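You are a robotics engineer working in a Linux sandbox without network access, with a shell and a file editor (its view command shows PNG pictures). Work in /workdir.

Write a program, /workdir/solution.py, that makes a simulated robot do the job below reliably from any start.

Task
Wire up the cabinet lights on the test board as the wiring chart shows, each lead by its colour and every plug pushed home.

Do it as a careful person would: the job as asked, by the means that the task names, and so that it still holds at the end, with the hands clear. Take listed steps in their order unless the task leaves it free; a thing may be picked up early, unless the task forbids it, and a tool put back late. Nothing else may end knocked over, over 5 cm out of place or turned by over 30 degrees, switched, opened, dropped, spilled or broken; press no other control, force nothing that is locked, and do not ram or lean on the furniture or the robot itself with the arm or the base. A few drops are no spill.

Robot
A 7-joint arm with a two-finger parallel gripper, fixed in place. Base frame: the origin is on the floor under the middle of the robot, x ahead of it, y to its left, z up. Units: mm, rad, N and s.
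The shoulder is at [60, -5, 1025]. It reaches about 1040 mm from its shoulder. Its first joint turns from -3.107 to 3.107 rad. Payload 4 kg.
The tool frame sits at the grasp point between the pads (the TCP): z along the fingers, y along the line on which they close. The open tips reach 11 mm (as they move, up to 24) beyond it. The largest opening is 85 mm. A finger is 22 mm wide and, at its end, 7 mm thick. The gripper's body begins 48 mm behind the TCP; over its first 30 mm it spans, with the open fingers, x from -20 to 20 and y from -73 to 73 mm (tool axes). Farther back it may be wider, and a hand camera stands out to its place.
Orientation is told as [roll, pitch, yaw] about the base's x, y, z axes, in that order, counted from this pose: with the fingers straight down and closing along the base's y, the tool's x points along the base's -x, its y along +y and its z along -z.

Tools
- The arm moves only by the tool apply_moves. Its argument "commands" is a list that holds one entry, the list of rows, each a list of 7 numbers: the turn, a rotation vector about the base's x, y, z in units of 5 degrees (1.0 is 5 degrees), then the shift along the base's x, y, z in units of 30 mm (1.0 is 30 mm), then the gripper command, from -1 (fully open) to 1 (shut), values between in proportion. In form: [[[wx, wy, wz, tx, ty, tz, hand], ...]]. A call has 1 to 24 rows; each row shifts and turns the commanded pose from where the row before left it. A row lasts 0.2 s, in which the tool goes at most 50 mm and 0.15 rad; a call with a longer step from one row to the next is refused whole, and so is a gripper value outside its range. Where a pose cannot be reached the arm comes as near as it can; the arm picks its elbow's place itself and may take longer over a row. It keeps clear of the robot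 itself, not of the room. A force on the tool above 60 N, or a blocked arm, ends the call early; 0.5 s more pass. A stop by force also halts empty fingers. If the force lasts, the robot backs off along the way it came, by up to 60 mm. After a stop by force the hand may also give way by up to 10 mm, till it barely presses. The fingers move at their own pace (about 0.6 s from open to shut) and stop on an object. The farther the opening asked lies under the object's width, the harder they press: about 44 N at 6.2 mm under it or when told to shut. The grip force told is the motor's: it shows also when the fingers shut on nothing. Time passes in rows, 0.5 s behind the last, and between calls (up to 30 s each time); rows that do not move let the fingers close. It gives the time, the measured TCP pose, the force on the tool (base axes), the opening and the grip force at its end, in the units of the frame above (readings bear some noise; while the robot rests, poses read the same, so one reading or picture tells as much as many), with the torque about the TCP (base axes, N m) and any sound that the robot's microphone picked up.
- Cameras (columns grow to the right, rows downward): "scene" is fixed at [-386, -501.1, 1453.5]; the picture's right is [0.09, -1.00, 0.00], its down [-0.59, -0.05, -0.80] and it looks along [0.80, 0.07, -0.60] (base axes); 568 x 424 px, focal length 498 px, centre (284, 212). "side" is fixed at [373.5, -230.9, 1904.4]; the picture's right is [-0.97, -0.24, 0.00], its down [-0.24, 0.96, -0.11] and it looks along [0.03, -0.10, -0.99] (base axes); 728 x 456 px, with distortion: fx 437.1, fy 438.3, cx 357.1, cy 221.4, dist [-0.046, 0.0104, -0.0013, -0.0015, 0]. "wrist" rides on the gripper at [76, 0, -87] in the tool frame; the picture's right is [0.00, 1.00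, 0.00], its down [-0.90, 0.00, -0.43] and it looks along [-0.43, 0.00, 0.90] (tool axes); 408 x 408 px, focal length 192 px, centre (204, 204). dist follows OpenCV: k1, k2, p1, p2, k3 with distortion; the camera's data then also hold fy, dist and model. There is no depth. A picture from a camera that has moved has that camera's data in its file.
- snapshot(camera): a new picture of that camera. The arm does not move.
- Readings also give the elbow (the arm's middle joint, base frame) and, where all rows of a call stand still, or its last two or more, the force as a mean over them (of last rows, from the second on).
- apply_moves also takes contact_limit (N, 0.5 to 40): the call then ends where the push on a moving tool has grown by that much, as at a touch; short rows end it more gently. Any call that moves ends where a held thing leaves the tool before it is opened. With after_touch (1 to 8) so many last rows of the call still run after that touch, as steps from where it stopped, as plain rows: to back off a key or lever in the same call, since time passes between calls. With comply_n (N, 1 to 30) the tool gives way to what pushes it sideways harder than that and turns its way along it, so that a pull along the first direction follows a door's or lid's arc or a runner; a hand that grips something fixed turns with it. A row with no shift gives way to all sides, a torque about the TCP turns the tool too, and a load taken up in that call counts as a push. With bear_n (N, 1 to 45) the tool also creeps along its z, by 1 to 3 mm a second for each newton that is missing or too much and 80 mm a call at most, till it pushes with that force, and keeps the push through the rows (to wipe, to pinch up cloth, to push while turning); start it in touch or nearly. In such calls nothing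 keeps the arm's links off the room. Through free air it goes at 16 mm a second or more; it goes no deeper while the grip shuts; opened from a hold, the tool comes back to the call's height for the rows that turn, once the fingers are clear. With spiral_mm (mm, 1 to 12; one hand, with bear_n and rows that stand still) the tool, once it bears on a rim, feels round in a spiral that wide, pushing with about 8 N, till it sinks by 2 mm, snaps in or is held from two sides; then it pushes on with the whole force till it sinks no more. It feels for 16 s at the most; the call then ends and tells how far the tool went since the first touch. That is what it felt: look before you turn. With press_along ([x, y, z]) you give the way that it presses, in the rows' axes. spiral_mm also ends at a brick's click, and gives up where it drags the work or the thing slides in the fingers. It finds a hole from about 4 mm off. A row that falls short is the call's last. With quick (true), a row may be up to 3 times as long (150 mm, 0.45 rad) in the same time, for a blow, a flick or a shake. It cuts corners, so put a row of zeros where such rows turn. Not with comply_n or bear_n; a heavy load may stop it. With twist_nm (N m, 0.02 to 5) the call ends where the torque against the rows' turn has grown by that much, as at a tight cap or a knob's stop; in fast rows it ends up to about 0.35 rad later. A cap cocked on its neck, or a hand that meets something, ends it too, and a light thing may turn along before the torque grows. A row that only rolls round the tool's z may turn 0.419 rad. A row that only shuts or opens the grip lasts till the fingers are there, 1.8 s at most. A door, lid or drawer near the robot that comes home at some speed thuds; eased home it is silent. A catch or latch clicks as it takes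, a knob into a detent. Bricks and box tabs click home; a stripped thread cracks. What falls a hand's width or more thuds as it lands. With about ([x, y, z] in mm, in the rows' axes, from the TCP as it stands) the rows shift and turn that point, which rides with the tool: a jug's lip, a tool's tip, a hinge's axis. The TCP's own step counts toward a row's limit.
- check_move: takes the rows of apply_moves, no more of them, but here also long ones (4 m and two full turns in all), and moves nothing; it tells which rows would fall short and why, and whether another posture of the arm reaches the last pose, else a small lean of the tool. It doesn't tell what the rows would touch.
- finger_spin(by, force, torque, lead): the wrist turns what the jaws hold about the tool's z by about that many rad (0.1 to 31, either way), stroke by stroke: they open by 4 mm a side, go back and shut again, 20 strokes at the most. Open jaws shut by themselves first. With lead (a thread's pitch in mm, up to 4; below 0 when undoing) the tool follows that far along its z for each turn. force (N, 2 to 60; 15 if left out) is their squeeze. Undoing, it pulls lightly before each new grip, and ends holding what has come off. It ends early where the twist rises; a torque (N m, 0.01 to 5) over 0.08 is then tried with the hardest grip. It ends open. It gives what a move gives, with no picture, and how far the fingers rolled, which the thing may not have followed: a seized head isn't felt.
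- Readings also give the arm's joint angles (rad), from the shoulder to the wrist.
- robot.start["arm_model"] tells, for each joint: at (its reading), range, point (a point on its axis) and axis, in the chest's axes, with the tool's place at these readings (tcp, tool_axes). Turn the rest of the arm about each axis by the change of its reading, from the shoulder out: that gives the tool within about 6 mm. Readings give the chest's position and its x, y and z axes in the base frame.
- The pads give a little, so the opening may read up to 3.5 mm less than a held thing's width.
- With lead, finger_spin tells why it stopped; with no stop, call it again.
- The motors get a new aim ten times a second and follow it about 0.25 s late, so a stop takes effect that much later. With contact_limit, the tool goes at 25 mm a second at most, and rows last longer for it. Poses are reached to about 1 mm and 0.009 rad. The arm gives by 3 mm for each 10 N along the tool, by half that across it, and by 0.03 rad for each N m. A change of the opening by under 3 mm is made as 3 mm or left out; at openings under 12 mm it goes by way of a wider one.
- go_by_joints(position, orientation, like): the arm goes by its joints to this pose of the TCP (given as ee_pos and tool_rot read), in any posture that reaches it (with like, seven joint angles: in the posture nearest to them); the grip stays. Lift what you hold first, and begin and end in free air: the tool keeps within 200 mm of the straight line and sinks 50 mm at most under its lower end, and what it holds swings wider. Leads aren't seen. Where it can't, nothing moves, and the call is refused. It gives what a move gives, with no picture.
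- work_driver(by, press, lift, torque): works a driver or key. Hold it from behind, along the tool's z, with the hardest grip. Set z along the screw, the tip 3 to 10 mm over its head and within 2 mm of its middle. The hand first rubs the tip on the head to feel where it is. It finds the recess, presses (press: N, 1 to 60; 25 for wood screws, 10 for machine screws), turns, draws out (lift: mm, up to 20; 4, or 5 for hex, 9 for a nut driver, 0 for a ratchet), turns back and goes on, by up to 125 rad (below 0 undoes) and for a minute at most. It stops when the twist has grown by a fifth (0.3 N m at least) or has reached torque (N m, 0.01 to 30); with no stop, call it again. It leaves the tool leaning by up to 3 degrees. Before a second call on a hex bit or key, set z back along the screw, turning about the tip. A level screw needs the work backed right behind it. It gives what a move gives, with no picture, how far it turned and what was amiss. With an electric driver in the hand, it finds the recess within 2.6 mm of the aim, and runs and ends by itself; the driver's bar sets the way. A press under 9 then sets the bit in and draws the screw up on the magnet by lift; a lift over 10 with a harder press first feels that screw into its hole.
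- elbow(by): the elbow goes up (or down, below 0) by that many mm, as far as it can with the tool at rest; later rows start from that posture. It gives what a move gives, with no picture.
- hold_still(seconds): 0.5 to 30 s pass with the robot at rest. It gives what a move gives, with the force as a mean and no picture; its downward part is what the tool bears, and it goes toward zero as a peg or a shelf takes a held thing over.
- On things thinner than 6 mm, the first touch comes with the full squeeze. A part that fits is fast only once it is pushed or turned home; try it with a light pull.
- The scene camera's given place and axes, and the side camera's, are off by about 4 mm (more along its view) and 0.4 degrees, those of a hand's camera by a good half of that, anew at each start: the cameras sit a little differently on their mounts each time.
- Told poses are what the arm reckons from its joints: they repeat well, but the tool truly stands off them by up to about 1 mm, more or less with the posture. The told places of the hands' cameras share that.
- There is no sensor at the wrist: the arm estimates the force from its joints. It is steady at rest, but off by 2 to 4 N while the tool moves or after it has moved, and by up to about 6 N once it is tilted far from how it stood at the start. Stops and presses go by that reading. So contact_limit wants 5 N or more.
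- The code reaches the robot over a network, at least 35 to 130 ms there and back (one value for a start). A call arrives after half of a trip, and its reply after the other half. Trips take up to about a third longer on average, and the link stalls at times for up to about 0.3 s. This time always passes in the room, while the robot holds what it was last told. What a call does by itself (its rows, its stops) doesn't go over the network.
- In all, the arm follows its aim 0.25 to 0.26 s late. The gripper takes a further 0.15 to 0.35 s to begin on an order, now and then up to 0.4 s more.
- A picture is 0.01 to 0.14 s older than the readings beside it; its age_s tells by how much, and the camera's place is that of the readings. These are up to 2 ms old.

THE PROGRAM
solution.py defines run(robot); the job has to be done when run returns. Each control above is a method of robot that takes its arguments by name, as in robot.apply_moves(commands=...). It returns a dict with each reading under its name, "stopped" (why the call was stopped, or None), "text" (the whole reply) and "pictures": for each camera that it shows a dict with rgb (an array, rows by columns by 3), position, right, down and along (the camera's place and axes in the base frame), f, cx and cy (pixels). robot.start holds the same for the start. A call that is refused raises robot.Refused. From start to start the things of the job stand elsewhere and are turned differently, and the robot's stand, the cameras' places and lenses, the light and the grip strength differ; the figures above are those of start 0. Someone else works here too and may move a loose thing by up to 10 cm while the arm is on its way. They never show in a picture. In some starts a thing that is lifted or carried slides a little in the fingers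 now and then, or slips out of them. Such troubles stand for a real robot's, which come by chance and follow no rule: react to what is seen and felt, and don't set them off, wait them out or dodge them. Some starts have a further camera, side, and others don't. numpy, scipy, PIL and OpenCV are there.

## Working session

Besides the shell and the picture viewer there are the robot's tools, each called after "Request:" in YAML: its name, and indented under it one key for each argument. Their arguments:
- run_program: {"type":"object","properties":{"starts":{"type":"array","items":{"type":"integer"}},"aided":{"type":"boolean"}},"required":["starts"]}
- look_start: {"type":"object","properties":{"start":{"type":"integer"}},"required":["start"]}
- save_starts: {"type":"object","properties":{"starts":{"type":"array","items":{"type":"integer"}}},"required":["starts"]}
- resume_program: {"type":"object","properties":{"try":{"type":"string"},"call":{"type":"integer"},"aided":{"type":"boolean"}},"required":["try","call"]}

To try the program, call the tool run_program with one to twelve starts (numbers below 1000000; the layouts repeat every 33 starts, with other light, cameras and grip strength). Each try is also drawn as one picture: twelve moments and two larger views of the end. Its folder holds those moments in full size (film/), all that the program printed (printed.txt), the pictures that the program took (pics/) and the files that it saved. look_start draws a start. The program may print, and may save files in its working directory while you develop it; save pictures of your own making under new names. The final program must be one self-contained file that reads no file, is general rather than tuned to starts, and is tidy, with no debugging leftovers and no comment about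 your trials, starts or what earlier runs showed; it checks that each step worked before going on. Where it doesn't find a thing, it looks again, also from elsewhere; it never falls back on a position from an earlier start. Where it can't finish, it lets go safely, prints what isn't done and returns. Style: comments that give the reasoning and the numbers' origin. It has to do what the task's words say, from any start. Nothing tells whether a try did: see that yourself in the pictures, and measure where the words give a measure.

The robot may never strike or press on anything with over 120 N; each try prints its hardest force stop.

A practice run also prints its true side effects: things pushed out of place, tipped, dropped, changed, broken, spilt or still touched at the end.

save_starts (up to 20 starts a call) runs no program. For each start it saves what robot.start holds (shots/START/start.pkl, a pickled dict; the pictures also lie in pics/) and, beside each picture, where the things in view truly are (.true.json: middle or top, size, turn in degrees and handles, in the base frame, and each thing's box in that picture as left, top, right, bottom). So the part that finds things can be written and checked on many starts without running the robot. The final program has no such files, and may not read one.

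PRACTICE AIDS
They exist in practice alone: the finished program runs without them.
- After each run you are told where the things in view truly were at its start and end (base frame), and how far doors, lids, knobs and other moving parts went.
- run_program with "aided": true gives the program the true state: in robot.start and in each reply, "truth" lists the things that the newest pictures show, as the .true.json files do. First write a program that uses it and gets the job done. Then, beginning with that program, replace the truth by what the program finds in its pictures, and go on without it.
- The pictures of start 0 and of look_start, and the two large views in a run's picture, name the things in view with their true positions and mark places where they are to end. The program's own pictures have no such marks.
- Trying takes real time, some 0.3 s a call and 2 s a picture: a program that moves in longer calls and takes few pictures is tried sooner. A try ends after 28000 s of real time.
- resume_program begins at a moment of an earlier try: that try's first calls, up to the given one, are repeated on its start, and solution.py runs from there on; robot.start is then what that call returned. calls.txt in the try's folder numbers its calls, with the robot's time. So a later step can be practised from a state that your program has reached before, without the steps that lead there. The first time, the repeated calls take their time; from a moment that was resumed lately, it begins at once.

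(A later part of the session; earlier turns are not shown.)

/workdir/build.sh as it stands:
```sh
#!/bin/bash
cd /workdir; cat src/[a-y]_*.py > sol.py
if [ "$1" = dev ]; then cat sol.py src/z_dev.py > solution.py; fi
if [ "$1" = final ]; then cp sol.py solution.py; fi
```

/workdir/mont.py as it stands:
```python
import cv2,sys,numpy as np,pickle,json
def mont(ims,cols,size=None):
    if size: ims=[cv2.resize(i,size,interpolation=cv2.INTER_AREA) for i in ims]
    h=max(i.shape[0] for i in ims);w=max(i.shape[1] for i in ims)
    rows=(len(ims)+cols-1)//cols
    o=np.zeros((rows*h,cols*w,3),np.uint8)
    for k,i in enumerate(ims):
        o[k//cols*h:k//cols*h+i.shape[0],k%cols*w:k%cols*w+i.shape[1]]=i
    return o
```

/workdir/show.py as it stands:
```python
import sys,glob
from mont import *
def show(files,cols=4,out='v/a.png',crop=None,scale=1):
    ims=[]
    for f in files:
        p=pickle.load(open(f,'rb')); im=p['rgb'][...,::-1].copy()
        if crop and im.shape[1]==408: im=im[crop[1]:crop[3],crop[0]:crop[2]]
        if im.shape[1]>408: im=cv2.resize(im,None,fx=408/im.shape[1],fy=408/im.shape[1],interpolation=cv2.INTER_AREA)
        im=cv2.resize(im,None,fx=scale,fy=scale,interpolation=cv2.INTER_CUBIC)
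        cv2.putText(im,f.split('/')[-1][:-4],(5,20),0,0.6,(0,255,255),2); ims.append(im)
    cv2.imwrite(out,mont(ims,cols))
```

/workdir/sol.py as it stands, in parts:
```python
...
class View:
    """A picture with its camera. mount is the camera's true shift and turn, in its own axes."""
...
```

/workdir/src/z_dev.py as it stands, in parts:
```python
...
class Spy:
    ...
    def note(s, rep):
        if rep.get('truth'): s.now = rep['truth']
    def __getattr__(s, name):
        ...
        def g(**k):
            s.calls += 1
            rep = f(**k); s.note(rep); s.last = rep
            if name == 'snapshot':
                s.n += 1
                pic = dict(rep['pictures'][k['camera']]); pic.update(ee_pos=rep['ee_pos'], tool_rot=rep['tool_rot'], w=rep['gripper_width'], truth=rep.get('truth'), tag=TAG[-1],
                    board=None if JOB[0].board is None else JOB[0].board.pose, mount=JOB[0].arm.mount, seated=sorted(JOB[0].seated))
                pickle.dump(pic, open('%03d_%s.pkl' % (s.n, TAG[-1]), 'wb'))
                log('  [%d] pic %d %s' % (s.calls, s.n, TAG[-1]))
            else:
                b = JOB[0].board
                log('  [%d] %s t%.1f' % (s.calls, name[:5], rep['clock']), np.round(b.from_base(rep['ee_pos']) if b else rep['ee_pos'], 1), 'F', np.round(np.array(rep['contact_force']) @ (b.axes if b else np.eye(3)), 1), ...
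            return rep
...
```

Request:
run_program:
  starts: [18]
  aided: true

```text
start 18: the program crashed; ended at 22 s after 5 calls; force stops 0; side effects: none; picture: runs/010_start18/film.png
truly, at the start (base frame, mm): black lead middle [688.0, -151.0, 763.0]; black plug middle [783.0, -196.0, 767.0], turned -131.0 degrees; black plug middle [747.0, -238.0, 767.0], turned -131.0 degrees; red lead middle [629.0, -219.0, 763.0]; red plug middle [725.0, -264.0, 767.0], turned -131.0 degrees; red plug middle [688.0, -307.0, 767.0], turned -131.0 degrees; blue lead middle [146.0, -779.0, 763.0]; blue plug middle [242.0, -825.0, 767.0], turned -131.0 degrees; blue plug middle [205.0, -867.0, 767.0], turned -131.0 degrees; yellow lead middle [205.0, -711.0, 763.0]; yellow plug middle [300.0, -756.0, 767.0], turned -131.0 degrees; yellow plug middle [264.0, -799.0, 767.0], turned -131.0 degrees; light test board middle [440.0, -485.0, 772.0], turned -131.0 degrees
truly, at the end (base frame, mm): black lead middle [688.0, -151.0, 763.0]; black plug middle [783.0, -196.0, 767.0], turned -131.0 degrees; black plug middle [747.0, -238.0, 767.0], turned -131.0 degrees; red lead middle [629.0, -219.0, 763.0]; red plug middle [725.0, -264.0, 767.0], turned -131.0 degrees; red plug middle [688.0, -307.0, 767.0], turned -131.0 degrees; blue lead middle [146.0, -779.0, 763.0]; blue plug middle [242.0, -825.0, 767.0], turned -131.0 degrees; blue plug middle [205.0, -867.0, 767.0], turned -131.0 degrees; yellow lead middle [205.0, -711.0, 763.0]; yellow plug middle [300.0, -756.0, 767.0], turned -131.0 degrees; yellow plug middle [264.0, -799.0, 767.0], turned -131.0 degrees; light test board middle [440.0, -485.0, 772.0], turned -131.0 degrees;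 wiring chart middle [620.0, -647.0, 877.0], turned -134.0 degrees
Traceback (most recent call last):
  File "solution.py", line 1007, in run
    _run(SPY[0])
    ~~~~^^^^^^^^
  File "solution.py", line 926, in run
    job.work()
    ~~~~~~~~^^
  File "solution.py", line 907, in work
    self.survey()
    ~~~~~~~~~~~^^
  File "solution.py", line 979, in g
    r = f(*a, **k); log(name, fmt(a[1:]) if owner else '', '->', fmt(r)); return r
  File "solution.py", line 717, in survey
    wide = [self.overview(u) for u in (-330, 330)]
            ~~~~~~~~~~~~~^^^
  File "solution.py", line 694, in overview
    return self.view_of(self.board.to_base([u, v, 0]), 270, self.forward)
           ~~~~~~~~~~~~^^^^^^^^^^^^^^^^^^^^^^^^^^^^^^^^^^^^^^^^^^^^^^^^^^
  File "solution.py", line 689, in view_of
    return self.arm.look()
           ~~~~~~~~~~~~~^^
  File "solution.py", line 999, in _l
    v = _look(s)
  File "solution.py", line 622, in look
    self.reading = self.robot.snapshot(camera="wrist")
                   ~~~~~~~~~~~~~~~~~~~^^^^^^^^^^^^^^^^
  File "solution.py", line 949, in g
    pic = dict(rep['pictures'][k['camera']]); pic.update(ee_pos=rep['ee_pos'], tool_rot=rep['tool_rot'], w=rep['gripper_width'], truth=rep.get('truth'), tag=TAG[-1],
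                                                                ~~~^^^^^^^^^^
KeyError: 'ee_pos'
```

```bash
cd /workdir; python - <<'EOF'
p='src/f_arm.py'; s=open(p).read()
s=s.replace('''            self.reading = self.robot.snapshot(camera="wrist")
            if np.linalg.norm(self.tcp - before) < 0.7:
                break
        view = View(self.reading["pictures"]["wrist"], self.mount)
''','''            self.reading = self.robot.hold_still(seconds=0.5)
            if np.linalg.norm(self.tcp - before) < 1.0:
                break
        view = View(self.robot.snapshot(camera="wrist")["pictures"]["wrist"], self.mount)
''')
open(p,'w').write(s)
p='src/z_dev.py'; s=open(p).read()
s=s.replace("s.note(rep); s.last = rep\n","s.note(rep); s.last = rep if 'ee_pos' in rep else s.last\n").replace("ee_pos=rep['ee_pos'], tool_rot=rep['tool_rot'], w=rep['gripper_width']","ee_pos=s.last['ee_pos'], tool_rot=s.last['tool_rot'], w=s.last['gripper_width']")
open(p,'w').write(s)
EOF
./build.sh dev; python -c "import solution"
```

```text
(no output)
```

Request:
run_program:
  starts: [18]
  aided: true

```text
start 18: the program ran to its end; ended at 607 s after 450 calls; force stops 2, the hardest at 60 N; side effects: none; picture: runs/011_start18/film.png
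truly, at the start (base frame, mm): black lead middle [688.0, -151.0, 763.0]; black plug middle [783.0, -196.0, 767.0], turned -131.0 degrees; black plug middle [747.0, -238.0, 767.0], turned -131.0 degrees; red lead middle [629.0, -219.0, 763.0]; red plug middle [725.0, -264.0, 767.0], turned -131.0 degrees; red plug middle [688.0, -307.0, 767.0], turned -131.0 degrees; blue lead middle [146.0, -779.0, 763.0]; blue plug middle [242.0, -825.0, 767.0], turned -131.0 degrees; blue plug middle [205.0, -867.0, 767.0], turned -131.0 degrees; yellow lead middle [205.0, -711.0, 763.0]; yellow plug middle [300.0, -756.0, 767.0], turned -131.0 degrees; yellow plug middle [264.0, -799.0, 767.0], turned -131.0 degrees; light test board middle [440.0, -485.0, 772.0], turned -131.0 degrees
truly, at the end (base frame, mm): black lead middle [452.0, -271.0, 761.0]; black plug middle [557.0, -301.0, 781.0], turned -130.0 degrees; black plug middle [494.0, -374.0, 781.0], turned -131.0 degrees; red lead middle [372.0, -364.0, 761.0]; red plug middle [469.0, -403.0, 781.0], turned -130.0 degrees; red plug middle [425.0, -455.0, 781.0], turned -131.0 degrees; blue lead middle [265.0, -508.0, 766.0]; blue plug middle [400.0, -484.0, 781.0], turned -130.0 degrees; blue plug middle [263.0, -643.0, 781.0], turned -131.0 degrees; yellow lead middle [259.0, -536.0, 764.0]; yellow plug middle [375.0, -513.0, 781.0], turned -130.0 degrees; yellow plug middle [255.0, -685.0, 767.0], turned -176.0 degrees; light test board middle [442.0, -486.0, 772.0], turned -131.0 degrees; wiring chart middle [620.0, -647.0, 877.0], turned -134.0 degrees
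truly, parts that move: laser bracket slides from 0 (shut) to 160 (open) mm: -0 at the start, -0 to -0 on the way, -0 at the end; laser pole crank turns from 0 (shut) to 2880 (open) degrees: -0 at the start, -0 to -0 on the way, -0 at the end
yellow plug, puck light IN: the hand didn't get where it should: stopped in row 1: the force on the tool passed its limit at 60 N (the readings are from after the stop); the commanded pose is now the measured one
yellow plug, puck light IN: the hand didn't get where it should: out of reach
yellow plug, puck light IN: the fingers met something beside the plug
yellow plug, puck light IN: the fingers met something beside the plug
yellow plug, puck light IN: the fingers met something beside the plug
yellow plug, puck light IN: the fingers met something beside the plug
yellow plug, puck light IN: the fingers met something beside the plug
yellow plug, puck light IN: the hand didn't get where it should: out of reach
red plug, sensor OUT: the hand didn't get where it should: out of reach
red plug, sensor OUT: the hand didn't get where it should: out of reach
red plug, sensor OUT: the hand didn't get where it should: out of reach
red plug, sensor OUT: the hand didn't get where it should: stopped in row 1: the force on the tool passed its limit at 60 N (the readings are from after the stop); the commanded pose is now the measured one
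red plug, sensor OUT: the fingers met something beside the plug
red plug, sensor OUT: the hand didn't get where it should: out of reach
Not done: the yellow plug in puck light IN
sim 606.7 calls 450 pics 86 real 985
```

```bash
cd /workdir; sed -n 1,125p runs/011_start18/log.txt | cut -c1-210
```

```text
search_board  -> (Board[ 430. -490.  760. -130.], 0.95)
  [1] apply t3.0 [ 170.6 -240.2  320. ] F [-0.  -0.1 -1. ] w 85.2 q [-1.4  0.4  0.1  1.3 -0.   1.5 -1.7] 
  [2] go_by t17.6 [ -48.4 -208.4  319.9] F [ 1.8 -0.7 -0.3] w 85.2 q [-0.3  0.3  0.9  1.5  2.9 -1.4  0.2] 
find_board () -> None
  [3] apply t19.2 [ -48.3 -208.3  319.9] F [ 1.7 -0.5 -0.2] w 85.2 q [-0.3  0.3  0.9  1.5  2.9 -1.4  0.2] 
  [4] apply t22.7 [-329.6   16.2  172.3] F [-0.   0.4  0.1] w 85.2 q [-0.2  1.   0.7  0.8  2.6 -1.5 -0.1] 
  [5] hold_ t23.7 [-329.6   16.2  172.2] F [0.  0.1 0.3] w 85.2 q [-0.2  1.   0.7  0.8  2.6 -1.5 -0.1] 
  [6] pic 1 survey
  [7] apply t28.9 [329.3 -27.3 164.7] F [-1.8 -0.7  1. ] w 85.2 q [-1.3  1.1  0.6  0.6  2.4 -1.4  0.9] 
  [8] hold_ t29.9 [329.4 -27.5 164.4] F [-1.6 -0.8  1.1] w 85.2 q [-1.3  1.1  0.6  0.6  2.4 -1.4  0.9] 
  [9] pic 2 survey
search_board  -> (Board[ 450. -490.  750. -130.], 0.71)
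fit_board  -> (Board[ 441.79 -484.1   764.26 -130.88], [], 0.89, 0)
  [10] apply t33.4 [171.6 -33.6  97.9] F [-0.4 -0.3  2.6] w 85.2 q [-1.1  0.7  0.4  1.6  2.2 -0.6  1.3] 
  [11] hold_ t34.5 [172.  -34.2  97.2] F [-1.1 -0.1  3.1] w 85.2 q [-1.1  0.7  0.4  1.6  2.2 -0.6  1.3] 
  [12] pic 3 survey
  [13] apply t36.6 [ 62.5 -12.5  99.9] F [ 0.2 -1.8  0.1] w 85.2 q [-0.9  0.8  0.4  1.2  2.6 -1.1  1.4] 
  [14] hold_ t37.7 [ 62.7 -12.6 100. ] F [ 0.3 -1.9  0.3] w 85.2 q [-0.9  0.8  0.4  1.2  2.6 -1.1  1.4] 
  [15] pic 4 survey
  [16] apply t40.9 [  6.8 -10.8  99. ] F [ 0.6 -1.3  1.6] w 85.2 q [-0.4  0.9  0.9  1.4  2.5 -1.  -0. ] 
  [17] hold_ t42.0 [  6.8 -10.9  98.8] F [-0.  -2.   2.7] w 85.2 q [-0.4  0.9  0.9  1.4  2.5 -1.  -0. ] 
  [18] pic 5 survey
  [19] apply t44.1 [-130.3  -10.2   99. ] F [0.5 0.2 0.5] w 85.2 q [-0.3  0.8  0.7  1.5  2.5 -0.9  0.4] 
  [20] hold_ t45.2 [-130.   -10.1   98.5] F [0.3 0.5 0.9] w 85.2 q [-0.3  0.8  0.7  1.5  2.5 -0.9  0.4] 
  [21] pic 6 survey
fit_board  -> (Board[ 438.95 -484.59  761.1  -130.75], [-1.34 -2.28  2.4   0.   -0.    0.  ], 0.86, 19)
loose_plugs (view, black) -> (Plug([-386.9   70.7    6. ] az1 dip0 m0.76) err[-1.7 -0.9  0.1] 1 tilt90)
loose_plugs (view, black) -> ()
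loose_plugs (view, red) -> (Plug([-352.9   71.1    6. ] az-0 dip0 m0.86) err[-1.6 -0.9  0.1] -0 tilt90, Plug([-296.8   70.2    6. ] az-1 dip0 m0.80) err[-2.5 -0.3  0.1] -0 tilt90)
loose_plugs (view, red) -> ()
loose_plugs (view, yellow) -> ()
loose_plugs (view, yellow) -> (Plug([352.9  70.5   6. ] az-0 dip0 m0.88) err[-2.2 -0.5  0.1] -0 tilt90, Plug([297.1  69.1   6. ] az-1 dip0 m0.81) err[-2.8 -0.8  0.1] -1 tilt90)
loose_plugs (view, blue) -> ()
loose_plugs (view, blue) -> (Plug([387.4  71.9   6. ] az-2 dip0 m0.70) err[-1.1 -1.   0.1] -2 tilt90, Plug([443.9  71.9   6. ] az-3 dip0 m0.70) err[-0.5 -1.5  0.1] -3 tilt90)
survey () -> None
  [22] apply t55.1 [250.4  60.4  99.4] F [ 0.6 -1.5 -0.2] w 28.1 q [-1.1  1.1  0.6  0.7  2.4 -1.2  0.8] 
  [23] hold_ t56.2 [251.8  60.   99. ] F [-0.1  0.9  1.1] w 28.1 q [-1.1  1.1  0.6  0.7  2.4 -1.2  0.8] 
  [24] hold_ t57.3 [251.8  60.   99.2] F [-0.2  0.8  1.1] w 28.1 q [-1.1  1.1  0.6  0.7  2.4 -1.2  0.8] 
  [25] pic 7 measure_plug
fit_board  -> (Board[ 438.29 -485.21  761.1  -130.79], [], 0.84, 0)
loose_plugs (view, yellow) -> (Plug([351.8  71.8   6. ] az-1 dip0 m0.90) err[-1.2 -0.4  0.1] -1 tilt90, Plug([295.7  71.6   6. ] az-1 dip0 m0.89) err[-0.6 -0.4  0.1] -0 tilt90)
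  [26] apply t61.7 [293.9  63.3  70.2] F [ 0.6 -0.9  0.7] w 28.1 q [-1.2  1.2  0.6  0.6  2.4 -1.2  0.8] 
  [27] hold_ t62.7 [293.9  63.3  69.3] F [ 0.7 -0.8  0.6] w 28.1 q [-1.2  1.2  0.6  0.6  2.4 -1.2  0.8] 
  [28] pic 8 measure_plug
loose_plugs (view, yellow) -> (Plug([351.9  71.8   6. ] az-1 dip0 m0.92) err[-1.2 -0.5  0.1] -1 tilt90, Plug([296.   71.3   6. ] az-0 dip0 m0.89) err[-0.9 -0.6  0.1] -0 tilt90)
fit_plug Plug([296.   72.2   5.1] az-0 dip-0 m0.89) err[ 0.  -0.6 -0.8] -0 tilt90
measure_plug (yellow, Plug([296.2  69.3   6. ] az-1 dip0 m0.81) err[-2.8 -0.8  0.1] -1 tilt90) -> Plug([296.   71.3   6. ] az-0 dip0 m0.89) err[-0.9 -0.6  0.1] -0 tilt90
  [29] apply t67.5 [295.9  62.4  45.4] F [-0.8 -0.   0.7] w 28.1 q [-1.2  1.2  0.5  0.6  2.4 -1.2  0.9] 
  [30] apply t68.8 [295.9  61.6  27.5] F [1.8 0.2 3.1] w 28.1 q [-1.2  1.3  0.5  0.6  2.4 -1.1  0.9] 
  [31] apply t70.6 [295.9  61.5  27.3] F [1.7 0.2 3. ] w 12.0 q [-1.2  1.3  0.5  0.6  2.4 -1.1  0.9] 
grip (Plug([296.   71.3   6. ] az-0 dip0 m0.89) err[-1.5  0.1  0.1] -0 tilt90) -> ([-2.36  0.   23.32], 0.33)
  [32] apply t71.9 [296.8  61.8  72.5] F [-0.9  0.1  1.6] w 12.0 q [-1.2  1.2  0.6  0.6  2.4 -1.2  0.8] 
  [33] apply t74.0 [296.4 -29.6  73.8] F [-1.9 -0.1  2.2] w 12.0 q [-1.2  1.   0.5  1.1  2.4 -1.   1.1] 
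  [34] apply t74.9 [265.2 -75.5  74. ] F [0.3 1.3 0.9] w 12.0 q [-1.2  0.9  0.5  1.3  2.4 -0.9  1.2] 
  [35] apply t76.5 [120.8 -66.4  74. ] F [0.6 0.4 0.7] w 12.0 q [-0.9  0.7  0.5  1.6  2.3 -0.7  1.1] 
  [36] hold_ t77.5 [120.2 -66.4  73.4] F [ 2.  -0.4  1.9] w 12.0 q [-0.9  0.7  0.5  1.6  2.3 -0.7  1.1] 
  [37] pic 9 bring
   TRUE in hand [-3.6  0.2 23.9] board [120.1 -55.3  51.9] tilt 90 yaw 0
fit_board  -> (Board[ 439.   -484.33  761.13 -130.77], [], 0.56, 4)
  [38] apply t78.8 [ 63.2 -66.8  57.8] F [ 1.1 -1.4  1.2] w 12.0 q [-0.8  0.7  0.5  1.8  2.3 -0.6  1.1] 
bring (([-2.36  0.   23.32], 0.33), 5) -> None
  [39] apply t79.8 [ 64.9 -59.5  41.4] F [-0.3  0.4  3.4] w 12.0 q [-0.8  0.8  0.4  1.7  2.3 -0.5  1.1] 
  [40] apply t80.5 [ 63.6 -59.4  41.4] F [-0.8 -0.4  2.6] w 12.0 q [-0.8  0.8  0.4  1.7  2.3 -0.5  1.1] 
  [41] apply t81.3 [ 63.8 -60.4  41.2] F [0.9 0.1 2.5] w 12.0 q [-0.8  0.8  0.4  1.7  2.3 -0.5  1.1] 
  [42] apply t82.8 [ 63.4 -60.3  41.4] F [-0.  -0.4  1.4] w 12.0 q [-0.8  0.8  0.4  1.7  2.3 -0.6  1.1] 
  [43] hold_ t83.8 [ 63.6 -60.3  41.5] F [ 0.1 -0.6  1.4] w 12.0 q [-0.8  0.8  0.4  1.7  2.3 -0.6  1.1] 
  [44] pic 10 insert
   TRUE in hand [-3.2 -0.1 23.9] board [ 63.5 -49.6  19.9] tilt 90 yaw 0
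  [45] apply t87.5 [ 63.7 -47.8  41.1] F [-0.7 -3.4  1.5] w 12.0 q [-0.8  0.8  0.4  1.7  2.3 -0.6  1.1] stopped in row 15: the force on the tool changed by as much as was ask
  [46] apply t90.5 [ 63.6 -43.2  41.1] F [-0.7 -2.2 -0.5] w 12.0 q [-0.8  0.8  0.5  1.7  2.3 -0.6  1.1] stopped in row 13: the force on the tool changed by as much as was ask
push_home (([-2.36  0.   23.32], 0.33), 5, [0. 0. 0.]) -> 0.63
insert (([-2.36  0.   23.32], 0.33), 5) -> None
  [47] apply t92.3 [ 64.2 -43.   42.2] F [ 0.2 -0.2  0.9] w 28.1 q [-0.8  0.8  0.5  1.7  2.3 -0.6  1.1] 
  [48] apply t93.6 [ 64.  -42.8  94.4] F [ 0.6 -0.8  0.4] w 28.1 q [-0.8  0.7  0.5  1.6  2.3 -0.7  1. ] 
  [49] apply t94.6 [ 64.5 -13.7  89.7] F [-0.7 -0.2  0.6] w 28.1 q [-0.7  0.9  0.6  1.3  2.5 -1.   0.8] 
  [50] hold_ t95.7 [ 64.2 -13.7  89.6] F [-0.1 -0.5  0.6] w 28.1 q [-0.7  0.9  0.6  1.3  2.5 -1.   0.8] 
  [51] pic 11 gap_at
fit_board  -> (Board[ 438.71 -484.61  761.14 -130.72], [], 0.9, 3)
fit_plug Plug([ 64.1 -32.7  20. ] az0 dip-0 m0.88) err[-0.2 -1.3  0.1] 1 tilt90
gap_at (5) -> -0.26
connect (5) -> None
  [52] apply t97.9 [194.1 -24.8 171.3] F [ 0.5 -0.6  0.4] w 28.1 q [-1.   1.   0.7  0.7  2.6 -1.6  0.7] 
  [53] hold_ t98.9 [194.1 -24.7 171.2] F [ 0.4 -0.7  0.5] w 28.1 q [-1.   1.   0.7  0.7  2.6 -1.6  0.7] 
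  [54] pic 12 search_plug
loose_plugs (view, yellow) -> (Plug([280.9  -7.6   6. ] az-43 dip-0 m0.84) err[-2.5 -0.   0.1] -1 tilt90)
search_plug (yellow, 194.5) -> (Plug([280.9  -7.6   6. ] az-43 dip-0 m0.84) err[-2.5 -0.   0.1] -1 tilt90)
  [55] apply t102.5 [312.6 -40.6  97.8] F [-1.7 -2.3  1.1] w 28.1 q [-1.2  1.2  0.8  0.6  2.4 -1.5  0.1] 
  [56] hold_ t103.6 [312.6 -40.9  97.6] F [-1.  -1.7  0.9] w 28.1 q [-1.2  1.2  0.8  0.6  2.4 -1.5  0.1] 
  [57] pic 13 measure_plug
fit_board  -> (Board[ 438.93 -484.65  761.14 -130.83], [], 0.91, 1)
loose_plugs (view, yellow) -> (Plug([281.7  -7.6   6. ] az-42 dip-0 m0.83) err[-2.3 -0.7  0.1] -1 tilt90)
  [58] apply t106.2 [279.7 -10.   67.7] F [ 1.2 -1.7  1.7] w 28.1 q [-1.1  1.2  0.8  0.6  2.4 -1.5  0.1] 
  [59] hold_ t107.2 [279.6  -9.8  66.9] F [-0.3 -1.6  0.6] w 28.1 q [-1.1  1.2  0.8  0.6  2.4 -1.5  0.1] 
  [60] pic 14 measure_plug
loose_plugs (view, yellow) -> (Plug([281.2  -6.9   6. ] az-42 dip-0 m0.85) err[-2.1  0.1  0.1] -1 tilt90, Plug([555.8 -83.3 -15. ] az105 dip0 m0.78) err[-70.  180.1 -20.9] 105 tilt90)
fit_plug Plug([281.6  -7.    5.5] az-42 dip-5 m0.83) err[-1.9 -0.2 -0.2] -1 tilt90
measure_plug (yellow, Plug([281.   -7.3   6. ] az-42 dip-0 m0.84) err[-2.5 -0.   0.1] -1 tilt90) -> Plug([281.2  -6.9   6. ] az-42 dip-0 m0.85) err[-2.1  0.1  0.1] -1 tilt90
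  [61] apply t109.8 [280.5  -8.7  57.5] F [-1.4 -5.1 20.4] w 28.1 q [-1.1  1.2  0.7  0.6  2.4 -1.4  0.1] 
  [62] apply t110.5 [279.8  -7.6  57.4] F [-2.5 -8.3 32.2] w 28.3 q [-1.1  1.2  0.7  0.6  2.4 -1.4  0.1] 
  [63] apply t111.8 [275.6  -3.1  37.9] F [ 5.3 -3.7  3.3] w 30.8 q [-1.1  1.3  0.7  0.6  2.4 -1.4  0.1] stopped in row 1: the force on the tool passed its limit at 60 N (the 
grip (Plug([281.2  -6.9   6. ] az-42 dip-0 m0.85) err[-1.1 -0.1  0.1] -1 tilt90) RAISED Setback("the hand didn't get where it should: stopped in row 1: the force on the tool passed its limit at 60 N (the readin
  [64] apply t113.1 [276.3  -2.8  39.2] F [ 3.8 -4.   4.7] w 30.4 q [-1.1  1.3  0.7  0.6  2.4 -1.4  0.1] 
  [65] apply t115.0 [271.    0.6  92. ] F [ 0.  -0.9  0.2] w 27.6 q [-1.1  1.2  0.8  0.5  2.4 -1.5  0. ] 
  [66] apply t116.5 [276.5  -3.5  93.9] F [-0.8  0.1  0.6] w 27.6 q [-1.2  1.2  0.8  0.5  2.4 -1.5  0. ] 
  [67] apply t118.5 [194.6 -23.7 170.8] F [-0.2 -0.1  0.2] w 27.6 q [-1.   1.   0.7  0.7  2.6 -1.6  0.7] 
  [68] hold_ t119.5 [194.4 -23.5 170.6] F [-0.1 -0.3  1. ] w 27.6 q [-1.   1.   0.7  0.7  2.6 -1.6  0.7] 
  [69] pic 15 search_plug
loose_plugs (view, yellow) -> (Plug([281.2  -7.9   6. ] az-42 dip-0 m0.86) err[-1.9 -0.7  0.1] -1 tilt90)
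search_plug (yellow, 194.5) -> (Plug([281.2  -7.9   6. ] az-42 dip-0 m0.86) err[-1.9 -0.7  0.1] -1 tilt90)
  [70] apply t123.4 [312.7 -41.6  97.7] F [-1.1 -0.7  0.5] w 27.6 q [-1.2  1.2  0.8  0.6  2.4 -1.5  0.1] 
  [71] hold_ t124.5 [311.9 -41.   98.4] F [-1.6 -0.2  1.9] w 27.6 q [-1.2  1.2  0.8  0.6  2.4 -1.5  0.1] 
  [72] hold_ t125.5 [311.9 -41.   98.3] F [-1.6 -0.2  1.9] w 27.6 q [-1.2  1.2  0.8  0.6  2.4 -1.5  0.1] 
  [73] pic 16 measure_plug
fit_board  -> (Board[ 439.85 -485.36  761.13 -131.04], [], 0.92, 1)
loose_plugs (view, yellow) -> (Plug([281.7  -8.    6. ] az-42 dip-0 m0.84) err[-1.5 -1.   0.1] -1 tilt90)
  [74] apply t128.4 [280.4 -10.4  67.8] F [-0.1 -1.7  0.2] w 27.6 q [-1.1  1.2  0.8  0.6  2.4 -1.5  0.1] 
  [75] hold_ t129.4 [280.5 -10.1  67.6] F [-0.1 -1.1  0.8] w 27.6 q [-1.1  1.2  0.8  0.6  2.4 -1.5  0.1] 
  [76] pic 17 measure_plug
loose_plugs (view, yellow) -> (Plug([281.5  -7.8   6. ] az-41 dip-0 m0.87) err[-1.5 -0.6  0.1] -0 tilt90, Plug([555.9 -82.8 -15. ] az104 dip-0 m0.80) err[-71.4 179.7 -20.9] 104 tilt90)
fit_plug Plug([281.2  -8.4   6.8] az-42 dip-3 m0.85) err[-2.1 -0.9  1.1] -1 tilt90
measure_plug (yellow, Plug([281.3  -8.    6. ] az-42 dip-0 m0.86) err[-1.9 -0.7  0.1] -1 tilt90) -> Plug([281.5  -7.8   6. ] az-41 dip-0 m0.87) err[-1.5 -0.6  0.1] -0 tilt90
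  [77] apply t132.4 [280.6 -10.1  57.2] F [-0.3 -4.  19.7] w 27.6 q [-1.1  1.2  0.8  0.6  2.4 -1.4  0.1] 
  [78] apply t133.1 [280.5  -9.1  57.3] F [-0.8 -9.2 34.8] w 28.1 q [-1.1  1.2  0.8  0.6  2.4 -1.4  0.1] 
  [79] apply t133.9 [269.1   0.6  35.9] F [-7.9 11.1 19.6] w 35.5 q [-1.1  1.3  0.8  0.6  2.4 -1.4  0.1] 
  [80] apply t135.1 [288.  -21.9  28.3] F [1.7 1.4 6.2] w 30.4 q [-1.1  1.3  0.8  0.6  2.4 -1.4  0.1] 
```

```bash
cd /workdir; grep -E "^(search_plug|push_home|gap_at|connect|grip)|TRUE" runs/011_start18/log.txt | cut -c1-170 | awk '!s[substr($0,1,30)]++' | sed -n 8,75p; python -c "
from show import *
f=sorted(glob.glob('runs/011_start18/*.pkl'))
sel=[x for x in f if 'search' in x]
print(len(sel)); show([f[8],f[9],f[10],sel[0],f[13]]+sel[8:9]+sel[9:10]+sel[-1:]+f[-4:-3]+f[-3:],6,scale=.75)"
```

```text
grip (Plug([281.2  -6.9   6. ] az-42 dip-0 m0.85) err[-1.1 -0.1  0.1] -1 tilt90) RAISED Setback("the hand didn't get where it should: stopped in row 1: the force on the t
grip (Plug([281.5  -7.8   6. ] az-41 dip-0 m0.87) err[-0.   3.2 -0.9] 2 tilt91) RAISED Setback("the hand didn't get where it should: out of reach")
grip (Plug([282.  -10.8   6. ] az-43 dip-0 m0.88) err[-1.4 -0.7  0.1] -1 tilt90) RAISED Setback('the fingers met something beside the plug')
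grip (Plug([282.5 -11.    6. ] az-43 dip-0 m0.88) err[-1.4 -0.8  0.1] -1 tilt90) RAISED Setback('the fingers met something beside the plug')
grip (Plug([282.5 -10.9   6. ] az-43 dip-0 m0.87) err[-1.3 -0.8  0.1] -0 tilt90) RAISED Setback('the fingers met something beside the plug')
grip (Plug([282.  -10.4   6. ] az-43 dip-0 m0.87) err[-1.3 -0.5  0.1] -1 tilt90) RAISED Setback('the fingers met something beside the plug')
grip (Plug([282.3 -10.5   6. ] az-43 dip-0 m0.88) err[-0.9 -3.6  0.1] -3 tilt90) RAISED Setback('the fingers met something beside the plug')
grip (Plug([279.  -10.2   6. ] az-42 dip-0 m0.85) err[-1.6 -1.8  0.1] -2 tilt90) RAISED Setback("the hand didn't get where it should: out of reach")
connect (6) -> None
grip (Plug([386.3  74.7   6. ] az1 dip0 m0.85) err[-0.1 -0.7  0.1] 0 tilt90) -> ([-0.09  0.   25.31], 0.58)
   TRUE in hand [-0.4  0.3 25.5] board [ 81.  -57.3  51.9] tilt 90 yaw 0
   TRUE in hand [ 0.1  0.4 25.3] board [ 25.3 -50.2  19.8] tilt 90 yaw 0
push_home (([-0.09  0.   25.31], 0.58), 4, [0. 0. 0.]) -> -0.35
gap_at (4) -> -0.75
connect (4) -> None
search_plug (blue, 220.83) -> (Plug([240.9 -85.7   6. ] az-35 dip-0 m0.84) err[ 0.4 -0.7  0.2] 0 tilt90)
grip (Plug([241.  -85.7   6. ] az-35 dip0 m0.86) err[-0.6  0.4  0.2] 1 tilt90) -> ([-1.8   0.   19.43], -0.0)
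   TRUE in hand [-1.9 -0.2 18.7] board [290.6 -56.5  52.8] tilt 90 yaw 0
   TRUE in hand [-1.8  0.  18.8] board [236.2 -50.1  20.8] tilt 91 yaw 0
push_home (([-1.8   0.   19.43], -0.0), 7, [0. 0. 0.]) -> -3.28
gap_at (7) -> -0.8
connect (7) -> None
grip (Plug([-296.6   70.4    6. ] az0 dip0 m0.90) err[-1.5 -0.2  0.1] -0 tilt90) -> ([-1.77  0.   18.86], -0.0)
   TRUE in hand [-3.1 -0.2 19.1] board [-67.5 -54.3  51.9] tilt 90 yaw 0
   TRUE in hand [-2.7  0.1 19.3] board [-12.5 -49.2  19.8] tilt 89 yaw 0
push_home (([-1.77  0.   18.86], -0.0), 3, [0. 0. 0.]) -> 0.73
gap_at (3) -> -0.0291
connect (3) -> None
search_plug (red, -168.44) -> (Plug([-246.9  -38.6    6. ] az49 dip0 m0.90) err[-1.4 -0.7  0.2] -0 tilt90)
grip (Plug([-247.2  -39.2    6. ] az49 dip0 m0.91) err[ 1.1 -0.   0.2] -0 tilt90) RAISED Setback("the hand didn't get where it should: out of reach")
grip (Plug([-244.7  -40.4    6. ] az49 dip0 m0.90) err[-0.6  0.4  0.1] 0 tilt90) RAISED Setback("the hand didn't get where it should: out of reach")
grip (Plug([-243.7  -39.5    6. ] az48 dip0 m0.90) err[ 0.5 -0.3  0.1] -0 tilt90) RAISED Setback("the hand didn't get where it should: out of reach")
grip (Plug([-241.9  -40.5    6. ] az48 dip0 m0.91) err[ 1.  -0.2 -0.9] -0 tilt90) RAISED Setback("the hand didn't get where it should: stopped in row 1: the force on the 
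grip (Plug([-241.1  -42.4    6. ] az49 dip0 m0.91) err[-0.2 -0.5  0.1] -1 tilt90) RAISED Setback('the fingers met something beside the plug')
grip (Plug([-240.7  -42.7    6. ] az49 dip0 m0.90) err[ 0.5 -1.8  0.1] -1 tilt90) RAISED Setback("the hand didn't get where it should: out of reach")
grip (Plug([-240.   -44.7    6. ] az50 dip0 m0.91) err[-1.  -0.7  0.1] 0 tilt90) -> ([-2.04  0.   19.16], -0.0)
   TRUE in hand [-2.9  0.5 18.4] board [-136.4  -56.1   52.9] tilt 90 yaw 1
   TRUE in hand [-2.6  0.2 18.7] board [-81.6 -49.5  20.9] tilt 90 yaw 1
push_home (([-2.04  0.   19.16], -0.0), 2, [0. 0. 0.]) -> 0.73
gap_at (2) -> -2.22
connect (2) -> None
grip (Plug([-387.5   70.5    6. ] az0 dip0 m0.82) err[-1.4 -0.9  0.1] 1 tilt90) -> ([-2.18  0.   19.73], 0.08)
   TRUE in hand [-3.5  0.2 19.9] board [-174.1  -55.3   51.9] tilt 90 yaw 0
   TRUE in hand [-3.   0.3 20.1] board [-120.   -49.2   19.9] tilt 90 yaw 0
push_home (([-2.18  0.   19.73], 0.08), 1, [0. 0. 0.]) -> 1.11
gap_at (1) -> -1.67
connect (1) -> None
search_plug (black, -252.97) -> (Plug([-357.4  -30.6    6. ] az49 dip0 m0.81) err[-2.3 -0.4  0.1] 1 tilt90)
grip (Plug([-359.1  -30.4    6. ] az49 dip0 m0.83) err[-1.2  0.2  0.1] 0 tilt90) -> ([-2.16  0.   18.6 ], -0.0)
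   TRUE in hand [-4.   0.1 18.5] board [-270.4  -55.5   51.9] tilt 90 yaw 1
   TRUE in hand [-3.1 -0.1 17.8] board [-214.7  -49.2   20.9] tilt 90 yaw 0
push_home (([-2.16  0.   18.6 ], -0.0), 0, [0. 0. 0.]) -> 1.52
gap_at (0) -> -2.8
connect (0) -> None
17
```

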